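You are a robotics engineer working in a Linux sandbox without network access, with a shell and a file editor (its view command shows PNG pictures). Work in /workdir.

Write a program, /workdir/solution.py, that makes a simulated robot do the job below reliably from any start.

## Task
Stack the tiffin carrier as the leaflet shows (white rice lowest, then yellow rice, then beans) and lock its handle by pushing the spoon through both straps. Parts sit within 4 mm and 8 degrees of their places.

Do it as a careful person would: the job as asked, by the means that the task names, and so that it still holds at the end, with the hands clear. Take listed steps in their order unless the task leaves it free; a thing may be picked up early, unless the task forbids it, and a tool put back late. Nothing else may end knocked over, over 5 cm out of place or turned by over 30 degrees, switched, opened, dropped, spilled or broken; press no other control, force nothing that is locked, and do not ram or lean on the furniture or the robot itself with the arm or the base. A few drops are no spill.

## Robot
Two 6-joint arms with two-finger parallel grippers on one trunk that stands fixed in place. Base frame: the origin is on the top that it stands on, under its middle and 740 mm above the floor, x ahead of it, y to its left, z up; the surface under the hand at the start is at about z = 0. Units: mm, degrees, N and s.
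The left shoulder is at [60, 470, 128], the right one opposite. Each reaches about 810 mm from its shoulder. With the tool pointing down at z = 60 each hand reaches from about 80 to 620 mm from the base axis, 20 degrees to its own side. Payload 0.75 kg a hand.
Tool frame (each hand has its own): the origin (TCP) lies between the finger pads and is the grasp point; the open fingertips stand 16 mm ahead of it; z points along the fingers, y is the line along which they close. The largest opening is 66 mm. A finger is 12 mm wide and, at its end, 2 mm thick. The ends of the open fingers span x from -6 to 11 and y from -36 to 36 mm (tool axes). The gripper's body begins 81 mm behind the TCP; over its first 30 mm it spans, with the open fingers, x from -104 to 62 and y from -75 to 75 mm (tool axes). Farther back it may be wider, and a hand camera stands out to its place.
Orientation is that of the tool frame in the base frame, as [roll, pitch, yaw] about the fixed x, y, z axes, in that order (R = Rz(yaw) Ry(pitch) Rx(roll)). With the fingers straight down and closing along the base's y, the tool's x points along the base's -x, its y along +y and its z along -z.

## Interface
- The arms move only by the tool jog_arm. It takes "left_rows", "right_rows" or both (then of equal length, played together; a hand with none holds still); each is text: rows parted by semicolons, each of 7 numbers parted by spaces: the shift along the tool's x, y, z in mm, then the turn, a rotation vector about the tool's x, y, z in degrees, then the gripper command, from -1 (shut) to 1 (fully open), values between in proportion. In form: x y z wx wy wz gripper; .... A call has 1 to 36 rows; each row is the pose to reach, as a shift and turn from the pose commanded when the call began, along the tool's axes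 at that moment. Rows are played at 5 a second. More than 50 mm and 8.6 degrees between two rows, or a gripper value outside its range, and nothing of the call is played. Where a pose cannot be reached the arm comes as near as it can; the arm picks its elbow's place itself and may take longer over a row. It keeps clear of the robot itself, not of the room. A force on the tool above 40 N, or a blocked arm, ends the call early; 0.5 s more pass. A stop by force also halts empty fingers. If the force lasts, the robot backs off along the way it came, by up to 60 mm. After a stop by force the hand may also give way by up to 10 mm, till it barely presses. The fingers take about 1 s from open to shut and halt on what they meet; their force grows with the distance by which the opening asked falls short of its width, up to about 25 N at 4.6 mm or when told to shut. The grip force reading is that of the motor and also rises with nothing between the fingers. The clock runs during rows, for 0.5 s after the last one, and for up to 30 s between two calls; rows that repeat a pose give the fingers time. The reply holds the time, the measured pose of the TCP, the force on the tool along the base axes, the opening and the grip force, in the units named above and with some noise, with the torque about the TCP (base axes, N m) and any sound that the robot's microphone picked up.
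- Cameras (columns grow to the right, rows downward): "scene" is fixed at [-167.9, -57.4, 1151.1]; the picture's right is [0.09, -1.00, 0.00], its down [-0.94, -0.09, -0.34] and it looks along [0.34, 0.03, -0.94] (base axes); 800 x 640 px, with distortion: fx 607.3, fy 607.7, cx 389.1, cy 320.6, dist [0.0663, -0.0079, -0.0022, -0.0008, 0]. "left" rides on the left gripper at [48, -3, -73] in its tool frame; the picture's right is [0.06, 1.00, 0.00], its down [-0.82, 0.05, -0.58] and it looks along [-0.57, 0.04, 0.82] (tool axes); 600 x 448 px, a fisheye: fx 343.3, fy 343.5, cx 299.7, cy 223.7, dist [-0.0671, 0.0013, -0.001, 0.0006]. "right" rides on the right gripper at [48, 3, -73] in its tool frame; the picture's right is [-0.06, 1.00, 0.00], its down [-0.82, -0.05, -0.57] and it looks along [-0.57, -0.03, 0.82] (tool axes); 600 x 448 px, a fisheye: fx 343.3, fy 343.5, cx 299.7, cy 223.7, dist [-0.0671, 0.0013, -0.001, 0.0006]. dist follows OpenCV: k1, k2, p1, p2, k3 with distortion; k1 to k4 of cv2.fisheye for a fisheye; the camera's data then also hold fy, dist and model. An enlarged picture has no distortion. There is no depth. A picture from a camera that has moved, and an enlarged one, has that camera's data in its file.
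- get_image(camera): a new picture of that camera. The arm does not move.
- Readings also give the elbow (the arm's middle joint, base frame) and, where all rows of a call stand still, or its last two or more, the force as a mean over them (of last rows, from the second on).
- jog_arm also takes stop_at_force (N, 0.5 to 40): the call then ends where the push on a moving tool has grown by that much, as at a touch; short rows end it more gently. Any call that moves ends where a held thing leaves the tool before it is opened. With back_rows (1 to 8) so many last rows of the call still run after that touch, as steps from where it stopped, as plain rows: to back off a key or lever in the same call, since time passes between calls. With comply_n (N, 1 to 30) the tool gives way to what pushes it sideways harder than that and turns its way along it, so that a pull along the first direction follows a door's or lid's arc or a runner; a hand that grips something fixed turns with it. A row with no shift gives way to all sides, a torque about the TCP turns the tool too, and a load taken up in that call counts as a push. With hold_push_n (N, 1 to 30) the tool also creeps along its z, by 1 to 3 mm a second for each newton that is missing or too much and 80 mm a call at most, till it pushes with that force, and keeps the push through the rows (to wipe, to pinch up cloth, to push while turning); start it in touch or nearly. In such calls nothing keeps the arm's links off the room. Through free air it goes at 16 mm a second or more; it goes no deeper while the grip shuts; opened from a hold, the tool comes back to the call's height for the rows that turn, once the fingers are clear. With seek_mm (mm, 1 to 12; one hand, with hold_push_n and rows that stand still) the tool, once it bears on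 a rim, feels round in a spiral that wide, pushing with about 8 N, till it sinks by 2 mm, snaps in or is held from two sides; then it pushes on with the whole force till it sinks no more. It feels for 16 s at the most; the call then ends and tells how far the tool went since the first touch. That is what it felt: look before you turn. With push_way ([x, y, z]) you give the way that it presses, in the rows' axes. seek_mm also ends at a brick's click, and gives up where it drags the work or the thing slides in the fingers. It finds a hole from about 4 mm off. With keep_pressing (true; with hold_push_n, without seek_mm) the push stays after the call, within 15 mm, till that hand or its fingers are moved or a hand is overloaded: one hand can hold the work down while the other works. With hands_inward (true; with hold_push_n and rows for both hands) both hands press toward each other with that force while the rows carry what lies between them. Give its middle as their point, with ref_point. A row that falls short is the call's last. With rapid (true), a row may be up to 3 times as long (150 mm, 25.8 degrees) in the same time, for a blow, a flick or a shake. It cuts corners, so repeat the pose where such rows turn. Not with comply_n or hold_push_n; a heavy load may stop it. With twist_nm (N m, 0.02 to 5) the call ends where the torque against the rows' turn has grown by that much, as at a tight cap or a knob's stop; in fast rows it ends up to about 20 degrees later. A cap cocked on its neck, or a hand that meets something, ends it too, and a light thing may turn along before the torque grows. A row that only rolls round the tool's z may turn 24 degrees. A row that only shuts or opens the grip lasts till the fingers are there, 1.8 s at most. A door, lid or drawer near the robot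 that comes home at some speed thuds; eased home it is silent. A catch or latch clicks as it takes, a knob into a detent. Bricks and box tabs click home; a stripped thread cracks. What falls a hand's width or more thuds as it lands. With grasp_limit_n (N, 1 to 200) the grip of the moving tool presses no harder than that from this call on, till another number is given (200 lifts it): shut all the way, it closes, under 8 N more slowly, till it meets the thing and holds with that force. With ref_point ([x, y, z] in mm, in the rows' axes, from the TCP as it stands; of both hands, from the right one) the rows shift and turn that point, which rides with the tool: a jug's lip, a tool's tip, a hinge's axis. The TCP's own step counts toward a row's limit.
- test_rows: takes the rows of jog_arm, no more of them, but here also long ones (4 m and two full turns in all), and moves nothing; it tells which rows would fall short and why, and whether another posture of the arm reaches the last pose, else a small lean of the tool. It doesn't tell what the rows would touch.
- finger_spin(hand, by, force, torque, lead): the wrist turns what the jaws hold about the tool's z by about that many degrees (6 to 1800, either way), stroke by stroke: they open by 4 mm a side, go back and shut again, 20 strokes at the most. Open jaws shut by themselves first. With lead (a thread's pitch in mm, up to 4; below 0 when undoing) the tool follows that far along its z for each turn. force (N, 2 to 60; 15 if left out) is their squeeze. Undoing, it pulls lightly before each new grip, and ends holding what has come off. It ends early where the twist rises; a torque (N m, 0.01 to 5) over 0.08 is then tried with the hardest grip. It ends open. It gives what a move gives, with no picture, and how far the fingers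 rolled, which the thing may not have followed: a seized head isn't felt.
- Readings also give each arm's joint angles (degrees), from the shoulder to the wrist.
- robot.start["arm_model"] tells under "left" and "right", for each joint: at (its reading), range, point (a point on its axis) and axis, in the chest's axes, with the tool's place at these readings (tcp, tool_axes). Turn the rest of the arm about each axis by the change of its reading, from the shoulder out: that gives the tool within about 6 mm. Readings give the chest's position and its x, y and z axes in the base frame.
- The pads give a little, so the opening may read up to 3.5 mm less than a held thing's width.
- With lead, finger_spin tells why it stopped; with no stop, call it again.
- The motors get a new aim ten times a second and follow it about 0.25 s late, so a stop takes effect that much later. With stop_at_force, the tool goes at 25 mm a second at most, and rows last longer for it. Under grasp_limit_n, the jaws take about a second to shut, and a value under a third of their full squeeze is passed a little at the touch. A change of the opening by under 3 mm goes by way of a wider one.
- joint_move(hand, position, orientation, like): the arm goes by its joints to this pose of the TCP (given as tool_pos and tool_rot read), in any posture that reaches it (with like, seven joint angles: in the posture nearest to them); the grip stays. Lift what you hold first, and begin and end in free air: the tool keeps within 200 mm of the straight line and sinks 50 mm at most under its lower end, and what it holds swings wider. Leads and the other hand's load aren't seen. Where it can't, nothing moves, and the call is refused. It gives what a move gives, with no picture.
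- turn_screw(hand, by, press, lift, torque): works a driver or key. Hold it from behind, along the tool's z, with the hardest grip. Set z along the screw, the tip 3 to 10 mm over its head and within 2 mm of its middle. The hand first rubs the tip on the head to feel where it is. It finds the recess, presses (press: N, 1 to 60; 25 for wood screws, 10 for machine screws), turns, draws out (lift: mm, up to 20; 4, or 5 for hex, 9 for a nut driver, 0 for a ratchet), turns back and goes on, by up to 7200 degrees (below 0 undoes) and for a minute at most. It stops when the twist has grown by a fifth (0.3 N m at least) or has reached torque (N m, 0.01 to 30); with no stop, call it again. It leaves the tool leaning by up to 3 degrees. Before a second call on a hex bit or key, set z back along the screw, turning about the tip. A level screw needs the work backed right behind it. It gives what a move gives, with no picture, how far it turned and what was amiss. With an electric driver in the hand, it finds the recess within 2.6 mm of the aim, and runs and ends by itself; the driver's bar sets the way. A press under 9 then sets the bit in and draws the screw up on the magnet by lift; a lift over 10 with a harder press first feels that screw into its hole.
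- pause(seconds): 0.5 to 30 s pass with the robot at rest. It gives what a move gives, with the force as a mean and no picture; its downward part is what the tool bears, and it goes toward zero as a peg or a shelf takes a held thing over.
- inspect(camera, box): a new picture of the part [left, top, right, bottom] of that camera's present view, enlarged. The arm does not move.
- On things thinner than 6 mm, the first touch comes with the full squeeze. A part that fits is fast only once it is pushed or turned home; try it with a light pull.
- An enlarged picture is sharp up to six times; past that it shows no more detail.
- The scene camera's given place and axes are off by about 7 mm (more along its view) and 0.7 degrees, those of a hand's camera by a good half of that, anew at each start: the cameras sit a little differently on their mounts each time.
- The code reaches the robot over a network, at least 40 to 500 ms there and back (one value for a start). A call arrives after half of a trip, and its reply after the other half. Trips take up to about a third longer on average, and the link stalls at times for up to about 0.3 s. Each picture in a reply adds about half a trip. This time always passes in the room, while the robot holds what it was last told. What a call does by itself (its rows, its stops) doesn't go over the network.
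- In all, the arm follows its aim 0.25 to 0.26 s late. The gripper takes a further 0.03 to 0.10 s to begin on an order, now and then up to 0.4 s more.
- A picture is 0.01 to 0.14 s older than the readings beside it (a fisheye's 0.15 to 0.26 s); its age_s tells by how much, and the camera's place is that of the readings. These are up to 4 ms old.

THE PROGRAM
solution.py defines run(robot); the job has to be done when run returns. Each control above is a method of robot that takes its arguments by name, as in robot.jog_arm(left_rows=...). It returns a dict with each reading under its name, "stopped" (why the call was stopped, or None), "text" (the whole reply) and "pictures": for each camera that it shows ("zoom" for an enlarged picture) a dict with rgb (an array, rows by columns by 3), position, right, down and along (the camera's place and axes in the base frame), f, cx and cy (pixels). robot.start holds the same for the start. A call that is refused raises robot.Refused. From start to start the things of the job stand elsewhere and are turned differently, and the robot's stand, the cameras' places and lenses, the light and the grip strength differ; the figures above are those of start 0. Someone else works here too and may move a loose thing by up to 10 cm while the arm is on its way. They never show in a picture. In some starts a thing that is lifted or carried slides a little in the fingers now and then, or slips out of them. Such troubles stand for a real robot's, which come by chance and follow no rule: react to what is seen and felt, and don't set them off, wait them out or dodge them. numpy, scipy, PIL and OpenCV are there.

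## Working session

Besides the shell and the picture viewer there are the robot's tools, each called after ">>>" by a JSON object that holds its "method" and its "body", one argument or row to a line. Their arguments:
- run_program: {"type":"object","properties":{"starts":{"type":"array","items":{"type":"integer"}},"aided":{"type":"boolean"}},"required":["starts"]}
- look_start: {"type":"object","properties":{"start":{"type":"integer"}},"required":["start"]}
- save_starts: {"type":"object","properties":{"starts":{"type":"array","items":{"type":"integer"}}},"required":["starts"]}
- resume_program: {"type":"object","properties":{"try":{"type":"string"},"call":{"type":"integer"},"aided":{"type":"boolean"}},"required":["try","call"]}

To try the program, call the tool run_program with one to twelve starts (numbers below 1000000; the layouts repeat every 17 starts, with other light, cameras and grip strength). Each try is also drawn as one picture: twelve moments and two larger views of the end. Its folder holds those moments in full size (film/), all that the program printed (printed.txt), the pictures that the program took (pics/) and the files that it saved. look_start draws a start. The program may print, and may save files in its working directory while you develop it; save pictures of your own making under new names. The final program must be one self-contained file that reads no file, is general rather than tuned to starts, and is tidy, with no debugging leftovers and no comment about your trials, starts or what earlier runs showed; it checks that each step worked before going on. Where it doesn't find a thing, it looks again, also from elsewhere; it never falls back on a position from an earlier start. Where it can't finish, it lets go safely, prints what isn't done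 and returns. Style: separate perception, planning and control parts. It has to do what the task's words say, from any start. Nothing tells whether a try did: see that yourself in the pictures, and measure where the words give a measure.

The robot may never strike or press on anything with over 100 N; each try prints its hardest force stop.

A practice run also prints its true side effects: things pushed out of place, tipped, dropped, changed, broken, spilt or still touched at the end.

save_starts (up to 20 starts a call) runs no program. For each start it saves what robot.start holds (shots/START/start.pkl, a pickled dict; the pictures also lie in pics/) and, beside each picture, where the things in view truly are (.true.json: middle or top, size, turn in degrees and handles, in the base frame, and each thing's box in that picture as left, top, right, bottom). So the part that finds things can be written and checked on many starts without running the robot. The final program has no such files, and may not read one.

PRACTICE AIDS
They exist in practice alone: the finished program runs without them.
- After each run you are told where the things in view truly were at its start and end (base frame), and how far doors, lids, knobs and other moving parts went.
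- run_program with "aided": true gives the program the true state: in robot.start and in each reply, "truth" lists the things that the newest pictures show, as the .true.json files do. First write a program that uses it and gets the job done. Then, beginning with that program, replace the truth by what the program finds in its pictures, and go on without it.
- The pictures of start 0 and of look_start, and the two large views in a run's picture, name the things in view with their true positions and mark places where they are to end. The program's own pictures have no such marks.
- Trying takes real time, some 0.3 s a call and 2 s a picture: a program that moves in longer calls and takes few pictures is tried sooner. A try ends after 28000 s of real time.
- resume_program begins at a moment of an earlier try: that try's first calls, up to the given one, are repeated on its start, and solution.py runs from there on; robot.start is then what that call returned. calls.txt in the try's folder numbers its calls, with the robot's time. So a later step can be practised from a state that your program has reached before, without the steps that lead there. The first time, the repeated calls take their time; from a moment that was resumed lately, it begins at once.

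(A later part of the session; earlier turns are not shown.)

```bash
cd /workdir && sed -n 270,530p src/80_job.py; cat dev/suffix.py dev/faults.py
```

```text
        fell = self.arm.load == name
        if fell:
            self.release(BACK_OFF)
        self.rise()
        T = room.pose(name)
        if norm(self.in_carrier()[:2, 3]) < 190 and T[2, 3] > 1:
            guesses = [(name, room.pose("frame") @ guess) for guess in self.lodgings()]
            if any(self.bench.finder.identify(hand, guesses, self.LODGED) for hand in (self.hand, self.watcher)):
                with contextlib.suppress(Trouble):
                    return self.in_place(fell)
        room.put(name, standing(*T[:2, 3], heading(T[:3, 0])), MOVED)
        self.bench.search(name)

    def abandon(self):
        """Let go of the part on the table, or else on whatever is below it."""
        if self.holds():
            with contextlib.suppress(Trouble):
                self.recover()
        if self.holds():
            with contextlib.suppress(Trouble):
                drop = self.room.skin(self.name)[:, 2].min()
                self.arm.slide(shift(0, 0, -drop) @ self.room.tool(self.hand), pace=5, touching=True, stop_at_force=10)
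            self.release(BACK_OFF)
        self.rise()


class Threading(Handling):
    """A tier, the lid or the handle goes down between and over the straps."""

    def at(self, z):
        return shift(0, 0, z - self.part.seat) @ self.home

    def tolerance(self, across, along, height, tilt, yaw):
        """For the lid any turn will do, and its axes are not those of the straps."""
        return (across, across, height, tilt, tilt, 90) if self.part is LID else (across, along, height, 1.3 * tilt, tilt, yaw)

    def enter(self):
        entry, seat = self.part.entry, self.part.seat
        self.steer(self.at(STRAP_TOP + 9), self.tolerance(1.5, 3, 3.5, 1.5, 2.7))
        for _ in range(6):
            self.move(self.at(entry + 5), pace=4)
            self.steer(self.at(entry + 5), self.tolerance(0.9, 1.8, 2.5, 1.5, 1.8), shift(0, 0, STRAP_TOP - entry))
            self.move(self.at(entry - 13), pace=3, touching=True)
            self.watch()
            if apply(self.in_carrier(), ring(56, 0))[:, 2].max() < entry - 4:
                break
        else:
            for hand in HANDS:
                self.room.loosen((hand, "offset"), Room.OFFSET)
            raise Trouble(f"the {self.name} does not go over the straps")
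        for z in np.linspace(entry - 13, seat + 8, int((entry - seat + 20) / 42) + 1)[1:-1]:
            self.move(self.at(z), pace=5)
            self.steer(self.at(z), self.tolerance(1.5, 1.5, 5, 2, 2.7), tries=2)

    def seat(self):
        seat = self.part.seat
        for _ in range(3):
            self.move(self.at(seat + 8), pace=5)
            self.steer(self.at(seat + 8), self.tolerance(1.2, 1.2, 4, 2, 2.7), tries=3)
            self.arm.unload()
            self.move(self.at(seat - 3), pace=2.5, touching=True)
            self.watch()
            if self.in_carrier()[2, 3] < seat + 2.5:
                return

    def regrip(self):
        return self.grip()

    def sits(self):
        T = self.in_carrier()
        return norm(T[:2, 3]) < 3.5 and abs(T[2, 3] - self.part.seat) < 1.8 and tilt_of(T) < 2

    def way_out(self):
        """The straight legs by which the part comes free of the carrier, if it is in there."""
        place = self.in_carrier()[:3, 3]
        return [(STRAP_TOP + 18 - place[2]) * Z] if norm(place[:2]) < 40 and place[2] < STRAP_TOP + 10 else []

    def lodgings(self):
        """Where the part may have come to rest in the carrier."""
        return [shift(0, 0, z) for z in np.arange(self.part.seat, STRAP_TOP + 5, 10)]


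class Locking(Handling):
    """The spoon, held by its stem, goes through the holes of both straps, and is pushed home by its bowl."""

    ASKEW = variance(0, 0, 4, 1.5, 2, 0)
    LODGED = variance(8, 7, 3, 6, 4, 4)
    TIP = shift(SPOON_TIP, 0, 0)
    STRIDE, END = 28.0, SPOON_TIP + SPOON_HOME

    def at(self, x, above=0.0):
        """The spoon's pose with its tip that far before the carrier's axis."""
        share = (x - self.END) / (SPOON_WAIT - self.END)
        return shift(0, 0, above) @ self.home @ from_step(share * to_step(inverse(self.home) @ self.start))

    def tip(self):
        """The tip, from the middle of the line through both holes."""
        return apply(shift(SPOON_HOME, 0, 0) @ inverse(self.home) @ self.in_carrier(), self.TIP[:3, 3])

    def on_line(self, across, above):
        return (np.abs(self.tip()[1:]) < (across, above)).all()

    def guided(self):
        return self.home is not None and self.tip()[0] < STRAP_IN - 10 and self.on_line(4, 3)

    def widths(self, grip):
        return BOWL_WIDTHS if by_bowl(grip) else self.part.widths

    def focus(self):
        skin = self.room.skin(self.name)
        return np.r_[skin[SPOON.shape.skin[:, 0] < 0], apply(self.room.pose("frame"), STRAP_TIPS)]

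    def push(self, x, pace=3):
        """Move the tip on to x, and tell whether it got there with the carrier standing still."""
        top = apply(self.room.pose("frame"), (0, 0, HOLE_LOW))
        self.move(self.at(x), pace=pace)
        self.watch()
        return self.tip()[0] < x + 5 and norm(apply(self.room.pose("frame"), (0, 0, HOLE_LOW)) - top) < 3.5

    def aim(self, x, above=0.0, tries=5):
        return self.steer(self.at(x, above), (2.2, 1.5, 0.9 + above / 4, 6, 0.9, 1.2), self.TIP, tries, own=True)

    def mount_ledge(self):
        """Bring the tip from well above onto the end of the handle's plate, which lies before the first hole."""
        self.move(self.at(PLATE_END + 7, 4), pace=4)
        self.aim(PLATE_END + 7, 4)
        self.move(self.at(STRAP_OUT + 5, 4), pace=3)

    def pierce(self, face):
        """Bring the tip through the strap whose near side is at x = face."""
        for _ in range(8):
            if self.tip()[0] > PLATE_END or (face > 0 and self.tip()[2] < -3.5):
                self.mount_ledge()
            elif (self.aim(face + 4) or self.on_line(2.8, 2.3)) and self.push(face - 8) and self.on_line(5, 4):
                return
            else:
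                self.move(self.at(face + 5, 1), pace=3)
            self.watch()
        raise Trouble("the spoon does not go through the strap")

    def advance(self, x):
        """Slide the spoon on through the holes that it is in, a stride at a time."""
        for _ in range(10):
            goal = max(self.tip()[0] - self.STRIDE, x)
            if not self.push(goal, pace=4):
                self.aim(self.tip()[0] + 8, tries=3)
            elif goal == x:
                return
        raise Trouble("the spoon sticks")

    def enter(self):
        self.watch()
        self.pierce(STRAP_OUT)
        self.advance(-STRAP_IN + 8)
        self.pierce(-STRAP_IN)

    def seat(self):
        if by_bowl(self.grip()):
            self.advance(self.END)
            self.steer(self.at(self.END, -1), (1.2, 3, 3, 8, 3, 3))

    def regrip(self):
        return shift(*((SPOON_BOWL, 0, -8) - apply(self.planned, FINGERTIP))) @ self.planned

    def sits(self):
        return any((np.abs(self.miss(turn(Z, a) @ shift(SPOON_HOME, 0, SPOON.seat))) < (3, 3.5, 3.5, 15, 4, 4)).all()
                   for a in (0, 180))

    def way_out(self):
        T = self.in_carrier()
        tip, outward = apply(T, self.TIP[:3, 3]), unit(T[:3, 0] * [1, 1, 0])
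        depth = STRAP_OUT + 5 - tip @ outward
        if depth < -14 or abs(np.cross(outward, tip)[2]) > 40 or tip[2] < 30:
            return []
        return [T[:3, 0] * max(depth, 0) / (T[:3, 0] @ outward), 24 * outward + 8 * Z * (tilt_of(T) > 8)]

    def lodgings(self):
        """The spoon may lie on the plate, hang in a hole, or stand on its bowl against a strap."""
        tips = [shift(x, 0, SPOON.seat) for x in range(-90, -19, 14)]
        tips += [shift(STRAP_OUT - 1, 0, HOLE_LOW + 4) @ turn(Y, angle) @ shift(-depth, 0, 0)
                 for angle in (22, 31, 40, 49) for depth in range(8, 110, 14)]
        tips += [shift(STRAP_OUT + 3, 0, 2 - 2 * SPOON_TIP * np.sin(np.radians(angle))) @ turn(Y, angle)
                 for angle in range(12, 58, 4)]
        return [turn(Z, 180 * (self.in_carrier()[0, 0] < 0)) @ tip @ inverse(self.TIP) for tip in tips]

    def recover(self):
        """A spoon that is through both straps stays there, and is taken anew by its bowl."""
        if self.home is not None and self.tip()[0] < -STRAP_OUT and self.on_line(8, 8):
            lying = self.home @ shift(self.tip()[0] - self.END, 0, -2)
            if self.arm.load:
                self.release(BACK_OFF)
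            self.frame_stands()
            lying = self.room.pose("frame") @ lying
            self.arm.slide(lying @ self.regrip() @ shift(0, 0, -45), pace=5)
            if self.bench.finder.identify(self.hand, [(self.name, lying)], self.LODGED):
                return self.settle()
        return super().recover()


# ----------------------------------------------------------------------------
# Control: the job
# ----------------------------------------------------------------------------

def obstacles_for(room, part):
    """The block is in the spoon's way only if the spoon lies beside it."""
    return room.things(but=[part.name] + ["block"] * (part is SPOON and int(room.pose(part.name)[2, 3]) > 21))


def add_part(bench, part):
    """Bring one part from the table into the carrier, by way of another spot if need be."""
    room, handling, failed, losses = bench.room, None, [], 0
    spot = room.pose(part.name)
    for _ in range(12):
        try:
            if handling:
                handling.recover()
            handling = None
            if part.name not in room.stack():
                T = room.pose(part.name)
                if T[2, 3] < 30 and (tilt_of(T) < 4 or toppled(T)):
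                    spot = T
                transfer, last = GripPlanner(part, obstacles_for(room, part), failed).next_transfer(
                    table_sites(part, T), carrier_sites(part, room.pose("frame")))
                failed.append(transfer)
                handling = (Locking if part is SPOON else Threading)(bench, part, transfer.hand, spot)
                handling.pick(transfer)
                handling.insert() if last else handling.set_down(transfer.target.pose)
                handling = None
                failed.pop()
        except Trouble as trouble:
            print(f"Trouble with the {part.name}: {trouble}")
            losses += isinstance(trouble, Lost)
        if part.name in room.stack():
            return
        if losses == 2:
            break
    if handling:
        handling.abandon()
    raise Trouble(f"the {part.name} could not be brought into the carrier")


def run(robot):
    bench = Bench(robot)
    try:
        for hand in HANDS:
            bench.eyes.calibrate(hand)
        bench.survey(set(SHAPES) - {"block"})
        for part in PARTS:
            add_part(bench, part)
    except Trouble as trouble:
        print("Giving up:", trouble)
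    for hand in HANDS:
        with contextlib.suppress(Trouble):
            bench.park(hand)
    missing = [part.name for part in PARTS if part.name not in bench.room.stack()]
    print("Not in the carrier: " + ", ".join(missing) if missing else "The carrier is stacked and locked.")


# ======== development only ========
import pickle, time as _time, traceback
np.set_printoptions(precision=1, suppress=True, linewidth=200)
_NAMES={'tiffin carrier frame':'frame','deep tiffin tier':'white rice','medium tiffin tier':'yellow rice','shallow tiffin tier':'beans','tiffin lid':'lid','carrier handle':'handle','locking spoon':'spoon','spoon block':'block','leaflet':'leaflet'}
_S=dict(n=0,t=0,truth={},fresh={},file=None,fits=[],moves=[],job=None)
def log(*a):
    if _S['file'] is None: _S['file']=open('log.txt','w')
    print(f"[{_S['n']:3d} {_S['t']:5.0f}]",*a,file=_S['file'],flush=True)
class _Spy:
    def __init__(s,robot):
        s._r=robot; s.start=robot.start; s.Refused=robot.Refused; s._note(robot.start)
    def _note(s,r):
        _S['t']=r.get('time',_S['t'])
        if r.get('truth') is not None:
            tr=r['truth']; tr=tr if isinstance(tr,list) else sum(tr.values(),[])
            _S['fresh']={_NAMES.get(o['name'],o['name']):o for o in tr}; _S['truth'].update(_S['fresh'])
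    def __getattr__(s,k):
        f=getattr(s._r,k)
        def g(**kw):
            r=f(**kw); _S['n']+=1; s._note(r); _S['last']=r
            if r.get('stopped'): log('STOPPED',r['text'][:600])
            elif 'sound' in r and r['sound']: log('SOUND',r['sound'])
            return r
        return g
def _wrap(cls,name,before=None,after=None):
    f=getattr(cls,name)
    def g(self,*a,**k):
        x=before(self,*a,**k) if before else None
        r=f(self,*a,**k)
        if after: after(self,r,x,*a,**k)
        return r
    setattr(cls,name,g)
def _overlay(pic,fit,ok):
    if not hasattr(pic,'im'): pic.im=pic.rgb[:,:,::-1].copy()
    if fit.count:
        px=pic.project(apply(fit.T,fit.points))
        for p,w in zip(px,fit.support):
            cv2.circle(pic.im,tuple(int(v) for v in p*16),14,((0,255,0) if ok else (255,255,0)) if w>0.35 else (0,0,255),-1,cv2.LINE_AA,4)
    cv2.putText(pic.im,str(_S['n']),(4,16),0,0.55,(0,255,255),1)
    cv2.imwrite(f"ov_{_S['n']:03d}.jpg",pic.im,[1,88])
def _fit_after(self,fit,x,hand,name,picture,spread):
    room=self; guess=inverse(room.camera(hand))@room.pose(name); d=to_step(inverse(guess)@fit.T)
    if room is not _S['job'].room:
        _S.setdefault('trials',[]).append((fit.quality,name,fit,picture))
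        if not _S.get('ident'): log(f'   wide {hand[0]} {name:11s} q{fit.quality:.2f} n{fit.count:3d} d{d}'); _S['trials']=[]
        return
    log(f"   fit {hand[0]} {name:11s} q{fit.quality:.2f} n{fit.count:3d} d{d} sd{np.sqrt(np.diag(spread))}")
    _overlay(picture,fit,fit.quality>=Eyes.GOOD_FIT)
    _S['fits'].append(dict(n=_S['n'],hand=hand,name=name,guess=guess,T=fit.T,q=fit.quality,count=fit.count,info=fit.information,spread=spread,
        cam=room.camera(hand),read=dict(room.q),poses={n:room.pose(n) for n in room.poses},holder=dict(room.holder),joints={h:room.joints(h) for h in HANDS},opening=dict(room.opening),truth=_S['fresh']))
_wrap(Room,'fit',after=_fit_after)
def _follow_after(self,r,x,path,touching=False,**k):
    room=self.room; want=path[-1]-x; got=room.joints(self.hand)-x
    e=to_step(inverse(pose(None,tool_pose(self.hand,path[-1])[:3,3]))@pose(None,room.tool(self.hand)[:3,3]))[:3]
    L=_S['last']
    with np.printoptions(precision=2):
        log(f" move {self.hand[0]} {len(path):2d} want{want} miss{got-want} xyz{e.round(1)} sag{self.sag} F{np.round(L[self.hand+'_wrist_force'])} w{L[self.hand+'_grip_width']}")
    _S['moves'].append(dict(n=_S['n'],hand=self.hand,want=want,got=got,q=room.q[self.hand],sag=self.sag,slack=self.slack,load=self.load,touching=touching,last=path[-1]-(path[-2] if len(path)>1 else x)))
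_wrap(Arm,'follow',before=lambda s,*a,**k:s.room.joints(s.hand),after=_follow_after)
_wrap(Arm,'set_jaws',after=lambda s,r,x,o:log(' jaws',s.hand,o,'->',r))
def _true_rel(name):
    a,b=_S['truth'].get('frame'),_S['fresh'].get(name)
    if not a or not b: return ''
    F=standing(a['centre'][0],a['centre'][1],a['yaw'])
    return f"true c{apply(inverse(F),b['centre'])} yaw{wrap(b['yaw']-a['yaw'],180):.0f} tilt{b['tilt']}"
def _watch_after(self,r,x,own=True):
    part=self.part; T=self.in_carrier(); c=(part.shape.low+part.shape.high)/2*[0,0,1]
    e=Rotation.from_matrix(T[:3,:3]).as_euler('xyz',degrees=True); e[2]=wrap(e[2],180)
    F=self.room.pose('frame'); f=_S['truth'].get('frame')
    log(f"  WATCH {part.name} est c{apply(T,c)} rpy{e} z{T[2,3]:.1f} "+(f"tip{self.tip()} " if part is SPOON and self.home is not None else '')+f"{_true_rel(part.name)} F{F[:2,3]}"+(f"{f['centre'][:2]}t{f['tilt']}" if f else ''))
_wrap(Handling,'watch',after=_watch_after)
_wrap(Handling,'in_place',after=lambda s,r,x,*a:(_watch_after(s,r,x),log('== in_place',s.name,r)))
for _c,_ns in ((Handling,('pick','insert','set_down','release','post_watcher','steer','recover','withdraw','close_on','line_up')),(Bench,('park','search')),(Threading,('seat',)),(Locking,('pierce','mount_ledge','advance','seat'))):
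    for _n in _ns: _wrap(_c,_n,before=lambda s,*a,_n=_n,**k:log('==',_n,getattr(s,'name',''),*[v for v in a if isinstance(v,(str,float))]))
_wrap(GripPlanner,'next_transfer',after=lambda s,r,x,*a:log('== plan',s.part.name,r[0].hand,f'cost {r[0].cost:.1f} tilt {180-tilt_of(r[0].grip):.0f} at',apply(r[0].grip,FINGERTIP),'last',r[1],r[0].target.pose[:3,3]))
_wrap(Bench,'__init__',after=lambda s,r,x,robot:_S.update(job=s))
_wrap(Trouble,'__init__',after=lambda s,r,x,*a:log('== TROUBLE',*a))
def _truth_pose(name):
    o=_S['truth'][name]; c=o['centre']
    return standing(c[0],c[1],o['yaw'],c[2]+3 if name=='spoon' else 0)
def _identify_after(self,r,x,hand,rivals,*a):
    tr=_S.pop('trials',[]); out=''; _S['ident']=False
    for n in {t[1] for t in tr}:
        q=sorted([t for t in tr if t[1]==n],key=lambda t:-t[0]); out+=f" {n}: n{q[0][2].count} "+' '.join(f'{t[0]:.2f}' for t in q[:4])
    log('== identify',r,rivals[0][1][:2,3],out)
    if tr: t=max(tr,key=lambda t:t[0]); _overlay(t[3],t[2],r)
_wrap(Finder,'identify',before=lambda *a:_S.update(ident=True),after=_identify_after)
def _leaf_after(self,r,x):
    room=self.room
    log('== leaflet',sorted(round(float(m[0]),2) for m in LEAFLET_MARKS.matches(room,self.views,0.5)))
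    log('== found',{n:[round(float(v),1) for v in (*room.pose(n)[:3,3],heading(room.pose(n)[:3,0]))] for n in room.poses})
    log('== offsets',room.offset)
    if _STOP=='survey': raise Trouble('survey only')
_wrap(Finder,'place_leaflet',after=_leaf_after)
_wrap(Finder,'beans_show',after=lambda s,r,x,h:log('== beans_show',r))
_STOP=None
_run=run
def run(robot):
    t0=_time.time()
    try: _run(_Spy(robot))
    except Exception: print(traceback.format_exc()[-900:]); log(traceback.format_exc())
    pickle.dump((_S['fits'],_S['moves']),open('log.pkl','wb'))
    print(f"calls {_S['n']} sim {_S['t']:.0f}s real {_time.time()-t0:.0f}s")

# ======== development only: injected faults ========
_FRAMES={0: (229, -57), 1: (419, 81), 2: (393, 138), 3: (406, -13), 4: (359, 40), 5: (252, 69), 6: (407, 138), 7: (377, 42), 8: (276, 141), 9: (425, -102), 10: (211, 66), 11: (335, 186), 12: (180, -15), 13: (499, 26), 14: (270, 76), 15: (97, 143), 16: (401, -5)}
_FAULTS={0:[('fall','handle',100),('drop','spoon',25)],1:[('fall','lid',100),('drop','spoon',-5)],2:[('fall','white rice',100),('drop','spoon',-40)],
 3:[('drop','yellow rice',210),('drop','spoon',65)],4:[('drop','lid',210),('trouble','spoon',-60)],5:[('drop','handle',210),('trouble','spoon',-5)],
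 6:[('trouble','white rice',70),('fall','spoon',100)],7:[('drop','beans',170),('drop','spoon',52)],8:[('fall','handle',100),('drop','spoon',-60)],
 9:[('drop','white rice',210),('fall','spoon',100)],10:[('fall','lid',100),('drop','spoon',25)],11:[('fall','beans',100),('drop','handle',210)]}
def _faults():
    if 'faults' not in _S:
        c=_S['truth']['frame']['centre']
        _S['faults']=list(_FAULTS.get(min(_FRAMES,key=lambda s:norm(np.subtract(_FRAMES[s],c[:2]))),[]))
    return _S['faults']
def _fault_watch(self,r,x,own=True):
    for f in _faults():
        if f[0]!='fall' and f[1]==self.name and (self.tip()[0] if self.part is SPOON else self.in_carrier()[2,3])<f[2]:
            _faults().remove(f); log('== FAULT',f); print('FAULT',f)
            if f[0]=='drop': self.release(BACK_OFF)
            raise Trouble('injected')
_wrap(Handling,'watch',after=_fault_watch)
def _fault_follow(self,r,x,path,*a,**k):
    if not self.load: return
    for f in _faults():
        if f[0]=='fall' and f[1]==self.load and self.room.skin(f[1])[:,2].min()>f[2]:
            _faults().remove(f); log('== FAULT',f,self.room.pose(f[1])[:3,3]); print('FAULT',f,self.room.pose(f[1])[:3,3])
            self.set_jaws(48); self.set_jaws(0)
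            raise Trouble('injected')
_wrap(Arm,'follow',after=_fault_follow)
```

```bash
cd /workdir && cat src/25_kin.py src/30_fit.py src/40_room.py; cat dev/lib.py dev/truth.py dev/t_plan.py
```

```text
# ----------------------------------------------------------------------------
# Geometry: the arms
# ----------------------------------------------------------------------------

SHOULDERS = {"left": np.array([60.0, 470.0, 128.0]), "right": np.array([60.0, -470.0, 128.0])}
ELBOW = np.array([59.55, 0.0, 300.0])
FOREARM_LENGTH, HAND_LENGTH = 300.0, 199.7
JOINT_AXES = (Z, Y, Y, X, Y, X)
FLANGE = shift(HAND_LENGTH, 0, 0) @ pose([[0, 0, 1], [0, 1, 0], [-1, 0, 0]])
JOINT_LOW = np.array([-165, -80, -64, -110, 12, -162])
JOINT_HIGH = np.array([165, 66, 78, 110, 120, 162])
JOINT_LEVERS = np.array([8.0, 8.0, 6.0, 4.0, 4.0, 2.2])   # about the most that one degree moves anything


def joint_frames(hand, q):
    T, frames = shift(*SHOULDERS[hand]), []
    for index, (axis, angle) in enumerate(zip(JOINT_AXES, q)):
        if index in (2, 3):
            T = T @ shift(*(ELBOW if index == 2 else FOREARM_LENGTH * X))
        T = T @ turn(axis, angle)
        frames.append(T)
    return frames


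def tool_pose(hand, q):
    return joint_frames(hand, q)[-1] @ FLANGE


def joint_steps(hand, q):
    """Columns: the step of the tool, in the base frame, for one degree of each joint."""
    return np.array([carry_step(T)[:, 3:] @ axis for T, axis in zip(joint_frames(hand, q), JOINT_AXES)]).T


def joints(hand, T):
    """Joint angles for a tool pose; out of reach, the elbow comes out straight."""
    wrist = T[:3, 3] - HAND_LENGTH * T[:3, 2] - SHOULDERS[hand]
    upper, crook = norm(ELBOW), np.arctan2(ELBOW[0], ELBOW[2])
    bend = np.arccos(np.clip((wrist @ wrist - upper ** 2 - FOREARM_LENGTH ** 2) / (2 * upper * FOREARM_LENGTH), -1, 1))
    lift = (np.arctan2(np.hypot(*wrist[:2]), wrist[2]) - crook
            - np.arctan2(FOREARM_LENGTH * np.sin(bend), upper + FOREARM_LENGTH * np.cos(bend)))
    q = [heading(wrist), np.degrees(lift), np.degrees(bend + crook) - 90]
    R = (turn(Z, q[0]) @ turn(Y, q[1] + q[2]))[:3, :3].T @ T[:3, :3] @ FLANGE[:3, :3].T
    return np.r_[q, np.degrees([np.arctan2(R[1, 0], -R[2, 0]), np.arccos(np.clip(R[0, 0], -1, 1)),
                                np.arctan2(R[0, 1], R[0, 2])])]


def joint_margin(q):
    return float(np.minimum(q - JOINT_LOW, JOINT_HIGH - q).min())


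def arm_bodies(hand, q, opening):
    """The fingers, palm, forearm and upper arm as (shape, pose)."""
    frames = joint_frames(hand, q)
    tool = frames[-1] @ FLANGE
    return [(finger_shape(round(opening)), tool), (PALM, tool), (FOREARM, frames[2]), (UPPER_ARM, frames[1])]


def other(hand):
    return HANDS[1 - HANDS.index(hand)]


# ----------------------------------------------------------------------------
# Perception: pictures and edge fitting
# ----------------------------------------------------------------------------

class Picture:
    """One camera picture with its lens model."""

    def __init__(self, data):
        self.rgb = np.ascontiguousarray(data["rgb"])
        self.size = np.array(self.rgb.shape[1::-1])
        self.focal = np.array([data["f"], data.get("fy", data["f"])], float)
        self.centre = np.array([data["cx"], data["cy"]], float)
        self.fisheye = data.get("model") == "fisheye"
        self.dist = np.array(data.get("dist", [0, 0]), float)
        axes = np.array([data["right"], data["down"], data["along"]], float).T
        self.given_pose = pose(Rotation.from_matrix(axes).as_matrix(), data["position"])
        self._slopes = None

    def project(self, points):
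        """Pixels of points in the camera's frame."""
        radial = np.hypot(points[..., 0], points[..., 1]) + 1e-9
        if self.fisheye:
            angle = np.arctan2(radial, points[..., 2])
            reach = angle * (1 + sum(k * angle ** (2 * i + 2) for i, k in enumerate(self.dist)))
        else:
            reach = np.minimum(radial / np.maximum(points[..., 2], 1e-3), 3.0)
            reach = reach * (1 + self.dist[0] * reach ** 2 + self.dist[1] * reach ** 4)
        return self.centre + self.focal * points[..., :2] * (reach / radial)[..., None]

    def shows(self, pixels, border=3):
        inside = ((pixels > border) & (pixels < self.size - 1 - border)).all(-1)
        if self.fisheye:
            inside &= np.linalg.norm(pixels - self.centre, axis=-1) < 0.54 * self.size[0]
        return inside

    def sample(self, image, pixels):
        pixels = pixels.astype(np.float32)
        return cv2.remap(image, pixels[..., 0], pixels[..., 1], cv2.INTER_LINEAR, borderMode=cv2.BORDER_REPLICATE)

    def slopes(self):
        """Gradients of brightness and of two colour contrasts."""
        if self._slopes is None:
            r, g, b = np.log(self.rgb.astype(np.float32) + 20).transpose(2, 0, 1)
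            layers = cv2.GaussianBlur(np.dstack([(r + g + b) / 3, b - r, g - (r + b) / 2]), (0, 0), 0.8)
            self._slopes = [cv2.Sobel(layers, -1, dx, 1 - dx, scale=1 / 8) for dx in (1, 0)]
        return self._slopes


class EdgeSearch:
    """The picture's edges found across each visible edge point of a posed shape.

    Offsets are in mm at the thing, and `rates` tells how a step of the shape
    (in its own frame) moves each point across its edge.
    """

    KEPT = 7

    def __init__(self, picture, shape, T, blockers, spread, least=1.5):
        eye = inverse(T)[:3, 3]
        points, tangents = shape.edges(eye)
        seen = apply(T, points)
        keep = picture.shows(picture.project(seen))
        keep[keep] = ~shape.hides(eye, points[keep], -0.15)
        for other, other_T, margin in blockers:
            back = inverse(other_T)
            keep[keep] = ~other.hides(back[:3, 3], apply(back, seen[keep]), margin)
        keep &= np.abs((unit(points - eye) * tangents).sum(1)) < 0.96
        self.points, tangents, seen = points[keep], tangents[keep], seen[keep]
        self.count = len(seen)
        if self.count < 12:
            self.count = 0
            return
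        self.pixels = picture.project(seen)
        by_axis = np.stack([picture.project(seen + 0.1 * axis) - self.pixels for axis in T[:3, :3].T], 2) * 10
        run = np.einsum("nij,nj->ni", by_axis, tangents)
        self.normals = unit(run)[:, ::-1] * [1, -1]
        across = np.einsum("ni,nij->nj", self.normals, by_axis)
        self.scale = np.linalg.norm(across, axis=1)
        across = unit(across)
        self.rates = np.c_[across, np.cross(self.points, across) * np.radians(1)]
        self.doubt = np.sqrt(np.einsum("ni,ij,nj->n", self.rates, spread, self.rates))
        self._find_edges(picture, run, np.clip(3 * self.doubt, least, 45) + 2 / self.scale)

    def _find_edges(self, picture, run, reach):
        half = int(min((reach * self.scale).max(), 160)) + 2
        steps = np.arange(-half, half + 1)
        line = self.pixels[:, None] + steps[None, :, None] * self.normals[:, None]
        nx, ny = self.normals.T[:, :, None, None]
        stride = unit(run) * np.clip(0.5 * np.linalg.norm(run, axis=1), 1.0, 4.0)[:, None]
        across, power = 0, 0
        for k in (-1, 0, 1):
            gx, gy = (picture.sample(s, line + k * stride[:, None]) for s in picture.slopes())
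            across = across + (gx * nx + gy * ny) / 3
            power = power + (gx ** 2 + gy ** 2).sum(2) / 3
        strength = np.linalg.norm(across, axis=2)
        weight = (strength ** 2 / (power + 1e-9)) ** 3 * strength ** 2 / (strength ** 2 + 0.012 ** 2)
        weight *= 0.75 + 0.25 * strength / (strength + 0.05)
        before, here, after = strength[:, :-2], strength[:, 1:-1], strength[:, 2:]
        offsets = (steps[1:-1] + 0.5 * (before - after) / np.minimum(before - 2 * here + after, -1e-9))
        offsets /= self.scale[:, None]
        peak = (here > before) & (here >= after) & picture.shows(line[:, 1:-1], 2) & (np.abs(offsets) < reach[:, None])
        weight = np.where(peak, weight[:, 1:-1], 0)
        best = np.argsort(-weight, axis=1)[:, :self.KEPT]
        self.weights = np.take_along_axis(weight, best, 1)
        self.offsets = np.where(self.weights > 0, np.take_along_axis(offsets, best, 1), 1e3)
        self.reach = reach

    def _votes(self, moved, blur):
        """Each found edge's vote for points that have moved so far."""
        return self.weights * np.exp(-0.5 * ((self.offsets - moved[..., None]) / blur[:, None]) ** 2)

    def _blur(self, blur):
        return np.maximum(blur, 0.8 / self.scale)

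    def support(self, step, blur=0.35):
        """For each point, from 0 to 1, how well an edge of the picture lies on it."""
        return self._votes(self.rates @ step, self._blur(blur)).max(1)

    def scores(self, steps, blur):
        """Summed support of many steps at once, less what clutter gives by chance."""
        blur = self._blur(blur)
        grid = np.linspace(-1, 1, int(np.clip(4 * (self.reach / blur).max(), 21, 241)))
        table = self._votes(grid[:, None] * self.reach, blur).max(2)
        table -= 0.7 * table.mean(0)
        table[[0, -1]] = 0
        index = np.clip(((steps @ self.rates.T) / self.reach + 1) * (len(grid) - 1) / 2 + 0.5, 0, len(grid) - 1)
        return table[index.astype(int), np.arange(self.count)].sum(1)

    def equations(self, step, blur):
        """Weighted normal equations that draw the points to their nearest edges."""
        blur = self._blur(blur)
        votes = self._votes(self.rates @ step, blur)
        best = votes.argmax(1)[:, None]
        weight = np.take_along_axis(votes, best, 1)[:, 0] / (8 * blur ** 2)
        target = np.take_along_axis(self.offsets, best, 1)[:, 0]
        return (self.rates.T * weight) @ self.rates, self.rates.T @ (weight * target)


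class Fit:
    """The pose of a shape in a camera's frame, from the edges in its pictures.

    `spread` is the covariance of the guess, as a step in the shape's frame.
    `blockers` are (shape, pose in the camera's frame, margin) that may hide it.
    `surprise` tells by how many standard deviations the fit departs from the guess.
    """

    def __init__(self, pictures, shape, guess, spread, blockers=()):
        self.T, self.quality, self.count, self.surprise = guess, 0.0, 0, 0.0
        self.information = np.zeros((6, 6))
        spread = spread + np.diag([1e-4] * 6)
        stiffness = np.linalg.inv(spread)
        window = spread
        for stage in range(4):
            searches = [EdgeSearch(p, shape, self.T, blockers, window) for p in pictures]
            searches = [s for s in searches if s.count]
            if not searches:
                return
            home = to_step(inverse(self.T) @ guess)
            if stage < 2:
                starts, blur = self._hunt(searches, window, home, stiffness)
            else:
                starts, blur = [np.zeros(6)], 0.6
            settled = [self._settle(searches, start, blur, home, stiffness) for start in starts]
            _, step, self.information, pull = max(settled, key=lambda s: s[0])
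            self.T = self.T @ from_step(step)
            window = np.linalg.inv(stiffness + self.information / (250 if stage == 0 else 10))
        moved = to_step(inverse(guess) @ self.T)
        self.surprise = np.sqrt(moved @ stiffness @ moved)
        self.pull = pull - self.information @ step
        self.points = np.concatenate([s.points for s in searches])
        self.support = np.concatenate([s.support(step) for s in searches])
        self.count, self.quality = len(self.support), float(self.support.mean())

    @staticmethod
    def _hunt(searches, window, home, stiffness):
        """Random search, from coarse to fine, for the few most promising steps."""
        random = np.random.default_rng(0)
        root = np.linalg.cholesky(window)
        doubt = np.sqrt(np.mean(np.concatenate([s.doubt for s in searches]) ** 2))
        steps = random.normal(size=(2500, 6)) @ root.T
        steps[0] = 0
        rates = np.concatenate([s.rates for s in searches])
        blur = max(doubt / 4, 0.4)
        for _ in range(4):
            score = sum(s.scores(steps, blur) for s in searches)
            score -= np.einsum("ni,ij,nj->n", steps - home, stiffness, steps - home)
            best = steps[np.argsort(-score)[:60]]
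            jitter = np.linalg.inv(np.linalg.inv(window) * 4 + rates.T @ rates / len(rates) / (0.6 * blur) ** 2)
            steps = np.r_[best, np.repeat(best, 20, 0) + random.normal(size=(1200, 6)) @ np.linalg.cholesky(jitter).T]
            blur = max(blur * 0.65, 0.4)
        starts = []
        for step in best:
            if len(starts) < 8 and all(np.abs(rates @ (step - other)).mean() > 0.7 * blur for other in starts):
                starts.append(step)
        return starts, blur * 1.3

    @staticmethod
    def _settle(searches, step, blur, home, stiffness):
        for blur in np.r_[np.geomspace(blur, 0.3, 8), [0.3] * 3]:
            information, pull = map(sum, zip(*(s.equations(step, blur) for s in searches)))
            step = np.linalg.solve(information + stiffness, pull + stiffness @ home)
        score = sum(s.support(step).sum() for s in searches) - (step - home) @ stiffness @ (step - home)
        return score, step, information, pull


# ----------------------------------------------------------------------------
# Perception: the state of the room
# ----------------------------------------------------------------------------

def variance(*sigmas):
    return np.diag(np.square(np.ravel(sigmas)))


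def about(T, spread):
    """A covariance of steps in frame T, as one of steps in T's parent."""
    return carry_step(T) @ spread @ carry_step(T).T


def level(T, spread):
    """A covariance of steps along the base's axes, as one of steps in frame T."""
    return about(pose(T[:3, :3].T), spread)


def read_pose(reply, hand):
    rotation = Rotation.from_euler("xyz", reply[hand + "_tool_rot"], degrees=True)
    return pose(rotation.as_matrix(), reply[hand + "_tool_pos"])


MOVED = variance(12, 12, 0, 0, 0, 8)      # a thing shoved along the table


class Room:
    """Kalman filter over the poses of the things and the errors of the arms.

    Each arm's true joints differ from their readings by a fixed offset and a
    play that changes with posture, and its camera sits off its given mount.
    A thing's pose is kept in the base frame, or in what carries it: a hand or the frame.
    """

    OFFSET = variance(1.2, 1.2, 1.2, 2.0, 2.0, 4.0)
    PLAY = variance(0.4, 0.4, 0.4, 0.6, 0.6, 0.8)
    MOUNT = variance(4.0, 4.0, 4.0, 0.5, 0.5, 0.5)
    FIT_FLOOR = variance(0.25, 0.25, 0.25, 0.2, 0.2, 0.2)

    def __init__(self, start):
        keys = [(hand, kind) for hand in HANDS for kind in ("offset", "play", "mount")] + list(SHAPES)
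        self.slot = {key: slice(6 * i, 6 * i + 6) for i, key in enumerate(keys)}
        self.cov = np.zeros((6 * len(keys),) * 2)
        self.poses, self.holder = {}, {}
        self.q, self.offset, self.play, self.mount, self.given_mount, self.opening = {}, {}, {}, {}, {}, {}
        for hand in HANDS:
            tool = read_pose(start, hand)
            self.q[hand], self.offset[hand], self.play[hand] = joints(hand, tool), np.zeros(6), np.zeros(6)
            self.mount[hand] = self.given_mount[hand] = inverse(tool) @ Picture(start["pictures"][hand]).given_pose
            self.opening[hand] = start[hand + "_grip_width"]
            for kind, spread in (("offset", self.OFFSET), ("play", self.PLAY), ("mount", self.MOUNT)):
                self.loosen((hand, kind), spread)

    def loosen(self, key, spread):
        self.cov[self.slot[key], self.slot[key]] += spread

    def read(self, hand, tool):
        """Take a new reading of a tool's pose."""
        q = joints(hand, tool)
        moved, self.q[hand] = np.abs(q - self.q[hand]), q
        keep, slot = np.exp(-norm(moved) / 80), self.slot[hand, "play"]
        self.play[hand] = self.play[hand] * keep
        self.cov[slot] *= keep
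        self.cov[:, slot] *= keep
        self.loosen((hand, "play"), self.PLAY * (1 - keep ** 2) + variance(np.minimum(moved, 0.3) / 2))

    def read_reply(self, reply):
        for hand in HANDS:
            self.read(hand, read_pose(reply, hand))
            self.opening[hand] = max(reply[hand + "_grip_width"], 0)

    def joints(self, hand):
        return self.q[hand] + self.offset[hand] + self.play[hand]

    def tool(self, hand):
        return tool_pose(hand, self.joints(hand))

    def camera(self, hand):
        return self.tool(hand) @ self.mount[hand]

    def pose(self, name):
        if name in HANDS:
            return self.tool(name)
        return self.pose(self.holder[name]) @ self.poses[name] if name in self.holder else self.poses[name]

    def body(self, name):
        """Shape and pose of a thing, or of the fingers of a hand."""
        return (finger_shape(round(self.opening[name])) if name in HANDS else SHAPES[name]), self.pose(name)

    def skin(self, name):
        return apply(self.pose(name), SHAPES[name].skin)

    def stack(self):
        """The parts that ride in the frame, the lowest first."""
        return [part.name for part in PARTS if self.holder.get(part.name) == "frame"]

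    def things(self, but=()):
        return [self.body(name) for name in self.poses if name not in but] + [(STAND, np.eye(4))]

    def arm(self, hand):
        return arm_bodies(hand, self.joints(hand), self.opening[hand])

    def _rates(self, name):
        """How the state's errors move a thing or a hand, as a step in the base frame."""
        rates = self._rates(self.holder[name]) if name in self.holder else np.zeros((6, len(self.cov)))
        if name in HANDS:
            rates[:, self.slot[name, "offset"]] = joint_steps(name, self.joints(name))
            rates[:, self.slot[name, "play"]] = rates[:, self.slot[name, "offset"]]
        else:
            rates[:, self.slot[name]] = carry_step(self.pose(name))
        return rates

    def _seen_rates(self, hand, name):
        rates = self._rates(name) - self._rates(hand)
        rates[:, self.slot[hand, "mount"]] -= carry_step(self.camera(hand))
        return carry_step(inverse(self.pose(name))) @ rates

    def spread(self, hand, name):
        """Covariance of a thing's pose as a hand's camera should see it."""
        H = self._seen_rates(hand, name)
        return H @ self.cov @ H.T

    def _blockers(self, hand, name):
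        """What may hide a thing from a hand's camera, in that camera's frame."""
        bodies = [(*body, 0.6) for body in self.things(but=(name, "leaflet", "block"))]
        bodies += [(*body, 3.0) for body in self.arm(other(hand))]
        if name != hand:
            bodies.append((*self.body(hand), 1.5))
        back = inverse(self.camera(hand))
        shape, T = self.body(name)
        middle, radius = apply(back @ T, (shape.low + shape.high) / 2), norm(shape.high - shape.low) / 2
        near = []
        for shape, T, margin in bodies:
            centre = apply(back @ T, (shape.low + shape.high) / 2)
            nearest = middle * np.clip(centre @ middle / (middle @ middle), 0, 1)
            if norm(centre - nearest) < radius + norm(shape.high - shape.low) / 2:
                near.append((shape, back @ T, margin))
        return near

    def fit(self, hand, name, picture, spread):
        """Fit a thing in a hand's picture, within a spread round where it is believed to be."""
        shape, T = self.body(name)
        spread = spread + variance([0.4] * 3 + [0.3] * 3)
        return Fit([picture], shape, inverse(self.camera(hand)) @ T, spread, self._blockers(hand, name))

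    def update(self, hand, name, fit):
        """Take in where a hand's camera has seen a thing."""
        soften = np.linalg.inv(np.eye(6) + fit.information @ about(shift(*fit.points.mean(0)), self.FIT_FLOOR))
        information, pull = soften @ fit.information, soften @ fit.pull
        applied = np.zeros(len(self.cov))
        for _ in range(3):
            H = self._seen_rates(hand, name)
            gain = self.cov @ H.T @ np.linalg.inv(np.eye(6) + information @ H @ self.cov @ H.T)
            miss = to_step(inverse(self.pose(name)) @ self.camera(hand) @ fit.T) + H @ applied
            total = gain @ (information @ miss + pull)
            self._correct(total - applied)
            applied = total
        self.cov -= gain @ information @ H @ self.cov
        self.cov = (self.cov + self.cov.T) / 2

    def _correct(self, change):
        for hand in HANDS:
            self.offset[hand] = self.offset[hand] + change[self.slot[hand, "offset"]]
            self.play[hand] = self.play[hand] + change[self.slot[hand, "play"]]
            self.mount[hand] = self.mount[hand] @ from_step(change[self.slot[hand, "mount"]])
        for name in self.poses:
            self.poses[name] = self.poses[name] @ from_step(change[self.slot[name]])

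    def put(self, name, T, spread):
        """Start afresh with a thing that stands at T."""
        self.forget(name)
        self.poses[name] = T
        self.loosen(name, spread)

    def forget(self, name):
        self.poses.pop(name, None)
        self.holder.pop(name, None)
        self.cov[self.slot[name]] = 0
        self.cov[:, self.slot[name]] = 0

    def hand_over(self, name, holder):
        """From now on a thing goes with a hand, with the frame or with nothing."""
        T = self.pose(name)
        F = np.eye(len(self.cov))
        F[self.slot[name]] = carry_step(inverse(T)) @ (self._rates(name) - (self._rates(holder) if holder else 0))
        self.cov = F @ self.cov @ F.T
        self.holder.pop(name, None)
        self.poses[name] = inverse(self.pose(holder)) @ T if holder else T
        if holder:
            self.holder[name] = holder


class Eyes:
    """Takes pictures with the hand cameras and keeps the room up to date with them."""

    GOOD_FIT, UNLIKELY = 0.42, 4.2

    def __init__(self, robot, room):
        self.robot, self.room = robot, room
        self.lens = {hand: Picture(robot.start["pictures"][hand]) for hand in HANDS}

    def _taken(self, hand, data):
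        picture = Picture(data)
        self.room.read(hand, picture.given_pose @ inverse(self.room.given_mount[hand]))
        return picture

    def wide(self, hand):
        return self._taken(hand, self.robot.get_image(camera=hand)["pictures"][hand])

    def zoom(self, hand, points, margin):
        """An enlarged picture round the points, or None if they are out of view."""
        lens = self.lens[hand]
        seen = apply(inverse(self.room.camera(hand)), points)
        pixels = lens.project(seen)
        inside = lens.shows(pixels, -40)
        if inside.mean() < 0.2:
            return None
        pad = margin * lens.focal[0] / np.linalg.norm(seen[inside], axis=1).mean()
        low, high = pixels[inside].min(0) - pad, pixels[inside].max(0) + pad
        middle, half = (low + high) / 2, np.maximum((high - low) / 2, 45)
        low, high = np.clip(middle - half, 0, lens.size - 41), np.clip(middle + half, 40, lens.size - 1)
        box = [int(v) for v in (*low, *high)]
        return self._taken(hand, self.robot.inspect(camera=hand, box=box)["pictures"]["zoom"])

    def measure(self, hand, name, picture, jolts=()):
        """Update a thing from a picture. `jolts` tells how far things may have been knocked since."""
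        room = self.room
        fit = room.fit(hand, name, picture, room.spread(hand, name))
        knocked = next((key for key in (name, room.holder.get(name)) if key in jolts), None)
        unlikely = fit.surprise > self.UNLIKELY
        if knocked and (unlikely or fit.quality < self.GOOD_FIT + 0.25):
            trial = copy.deepcopy(room)
            trial.loosen(knocked, jolts[knocked])
            wider = trial.fit(hand, name, picture, trial.spread(hand, name))
            if wider.quality > max(fit.quality + (-0.05 if unlikely else 0.08), self.GOOD_FIT):
                room.loosen(knocked, jolts[knocked])
                fit = wider
        if fit.quality < self.GOOD_FIT or fit.count < 40:
            return False
        room.update(hand, name, fit)
        return True

    def look(self, hand, names, focus=None, margin=12.0, jolts=()):
        """Zoom in on the focus points, or else on the first thing, and return the things that were seen."""
        picture = focus is not None and self.zoom(hand, focus, margin) or self.zoom(hand, self.room.skin(names[0]), margin)
        return [name for name in names if picture and self.measure(hand, name, picture, jolts)]

    def calibrate(self, hand):
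        """Find where the camera sits from its view of the open fingertips."""
        picture = self._taken(hand, self.robot.inspect(camera=hand, box=[150, 70, 450, 370])["pictures"]["zoom"])
        return self.measure(hand, hand, picture)


import glob, json, pickle, os, sys
_src=''.join(open(f).read() for f in sorted(glob.glob('/workdir/src/*.py')))
exec(compile(_src,'solution_all','exec'),globals())
def load(f):
    d=json.load(open(f[:-4]+'.json')); d['rgb']=cv2.imread(f)[:,:,::-1]; return Picture(d)
def overlay(pic,fits,scale=1):
    im=cv2.resize(pic.rgb[:,:,::-1],None,fx=scale,fy=scale,interpolation=cv2.INTER_CUBIC).copy()
    for shape,T,bl in fits:
        s=EdgeSearch(pic,shape,T,bl,np.eye(6)*1e-4)
        if not s.count: continue
        for p,w in zip(s.pixels,s.support(np.zeros(6))):
            c=tuple(int(v) for v in ((p+0.5)*scale-0.5)*16)
            cv2.circle(im,c,18,(0,255,0) if w>0.35 else (0,0,255),-1,cv2.LINE_AA,4)
    return im
def mont(ims,cols,out,sc=1):
    ims=[cv2.resize(i,None,fx=sc,fy=sc,interpolation=cv2.INTER_AREA) for i in ims] if sc!=1 else ims
    H=max(i.shape[0] for i in ims);W=max(i.shape[1] for i in ims)
    M=np.zeros(((len(ims)+cols-1)//cols*H,cols*W,3),np.uint8)
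    for k,i in enumerate(ims):
        r,c=divmod(k,cols); M[r*H:r*H+i.shape[0],c*W:c*W+i.shape[1]]=i
    cv2.imwrite(out,M)
np.set_printoptions(precision=2,suppress=True,linewidth=180)
from lib import *
from layouts import L
NAMES={'tiffin carrier frame':'frame','deep tiffin tier':'white rice','medium tiffin tier':'yellow rice','shallow tiffin tier':'beans','tiffin lid':'lid','carrier handle':'handle','locking spoon':'spoon','spoon block':'block','leaflet':'leaflet'}
def layout(s):
    P={}
    for n,o in L[s%17].items():
        c=o['centre']; P[NAMES[n]]=standing(c[0],c[1],o['yaw'],26 if n=='locking spoon' else 0)
    if 'block' not in P: P['block']=P['spoon']@shift(7,0,-26)
    return P
from truth import *
import time
def home(h): return joints(h,grasp(SHOULDERS[h]*[1,1,0]+[220,0,300],0))
def desc(t,part):
    a=joints(t.hand,t.source.pose@t.grip); b=joints(t.hand,t.target.way[0]@t.grip)
    return f"{t.hand[0]} c{t.cost:.1f} tilt{180-tilt_of(t.grip):.0f} m{joint_margin(a):.0f}/{joint_margin(b):.0f}"+(str(apply(t.grip,FINGERTIP)[::2].round()) if part is SPOON else '')
for s in map(int,sys.argv[1:]):
    P=layout(s); out=[]; t0=time.time()
    for part in PARTS:
        ob=[(SHAPES[n],T) for n,T in P.items() if n!=part.name and not (part is SPOON and n=='block')]+[(STAND,np.eye(4))]
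        gp=GripPlanner(part,ob)
        src,tg=table_sites(part,P[part.name]),carrier_sites(part,P['frame'])
        t=gp.direct(src,tg); txt=part.name[:3]+':'+(desc(t,part) if t else '-')
        if t is None or t.cost>4.5:
            r=gp.relay(src,tg)
            if r and (t is None or r.cost<t.cost-1.7):
                txt+=' RELAY '+desc(r,part)
                t=gp.direct(table_sites(part,r.target.pose),tg); txt+=' then '+desc(t,part)
        if t:
            try:
                t1=time.time(); rp=RoutePlanner(t.hand,part.widths[0],ob+arm_bodies(other(t.hand),home(other(t.hand)),66),(part.shape,inverse(t.grip)))
                st=rp.route(joints(t.hand,t.source.way[0]@t.grip),joints(t.hand,t.target.way[0]@t.grip)); txt+=f' r{len(st)}({time.time()-t1:.0f}s)'
            except Trouble as e: txt+=' NOROUTE'
        P[part.name]=(t.target.pose if t else P['frame']@shift(0,0,part.seat))
        out.append(txt)
    print(s,f'{time.time()-t0:.0f}s',' | '.join(out),flush=True)
```

```bash
cd /workdir && ls runs | tail -30; ls runs/019_start68 | head; ls shots | head -30; ls dev; grep -n "identify\|TROUBLE\|FAULT" runs/019_start77/log.txt | cut -c1-170 | head -40
```

```text
017_start26
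017_start27
017_start28
017_start30
017_start31
017_start48
018_start16
018_start31
018_start38
018_start39
018_start42
018_start43
018_start44
018_start46
018_start47
018_start48
018_start51
018_start52
019_start68
019_start69
019_start70
019_start71
019_start72
019_start73
019_start74
019_start75
019_start76
019_start77
019_start78
019_start79
calls.txt
film
film.png
log.txt
ov_003.jpg
ov_004.jpg
ov_008.jpg
ov_011.jpg
ov_014.jpg
ov_015.jpg
0
1
10
11
12
13
14
15
16
17
18
2
20
3
34
35
37
4
5
6
7
8
9
Ts.pkl
a.png
b.png
chk_found.py
dim_frame.pkl
dim_handle.pkl
dim_lid.pkl
dim_spoon.pkl
dim_tier.pkl
err.py
faults.py
fing.py
fing2.py
he.py
kin.py
layouts.py
lib.py
m0.png
m1.png
m2.png
meas.py
meas2.py
models0.py
mont.py
r2.py
rect.py
suffix.py
t_base.py
t_col.py
t_col2.py
t_find.py
t_fric.py
t_kin.py
t_lag.py
t_leaf.py
t_leaf2.py
t_plan.py
t_route.py
t_route2.py
t_spoon.py
t_why.py
truth.py
6:[  8    10] == identify yellow rice [280. 510.]  yellow rice: n321 0.85 0.85 0.64 0.64
7:[  9    10] == identify handle [240. 130.]  handle: n426 0.76
8:[ 10    10] == identify beans [305. 330.]  beans: n333 0.82 0.82 0.82 0.71
14:[ 16    23] == identify lid [ 350. -255.]  white rice: n220 0.35 0.31 0.30 0.29 lid: n177 0.78
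15:[ 17    23] == identify frame [ 400. -110.]  white rice: n383 0.23 0.22 0.22 0.22 frame: n511 0.67 0.67 0.67 0.43
18:[ 20    34] == identify white rice [150. -15.]  white rice: n422 0.77 0.77 0.77 0.62
25:[ 27    48] == identify spoon [ 310. -280.]  spoon: n251 0.90
71:[ 57    99] == FAULT ('drop', 'white rice', 210)
75:[ 59   104] == TROUBLE injected
78:[ 61   105] == identify white rice [ 421.7 -105.7]  white rice: n315 0.64 0.57 0.56 0.56
96:[ 68   131] == TROUBLE the white rice is not where it was
99:[ 69   132] == identify None [ 422.2 -106.2] 
100:[ 70   132] == identify white rice [ 422.2 -106.2]  white rice: n394 0.71 0.71 0.70 0.70
658:[307   578] == FAULT ('fall', 'spoon', 100) [ 289.5 -262.5  169.5]
661:[309   582] == TROUBLE injected
751:[392   743] == TROUBLE not found: spoon
837:[472   896] == TROUBLE not found: spoon
923:[552  1051] == TROUBLE not found: spoon
1009:[632  1206] == TROUBLE not found: spoon
1095:[712  1373] == TROUBLE not found: spoon
```

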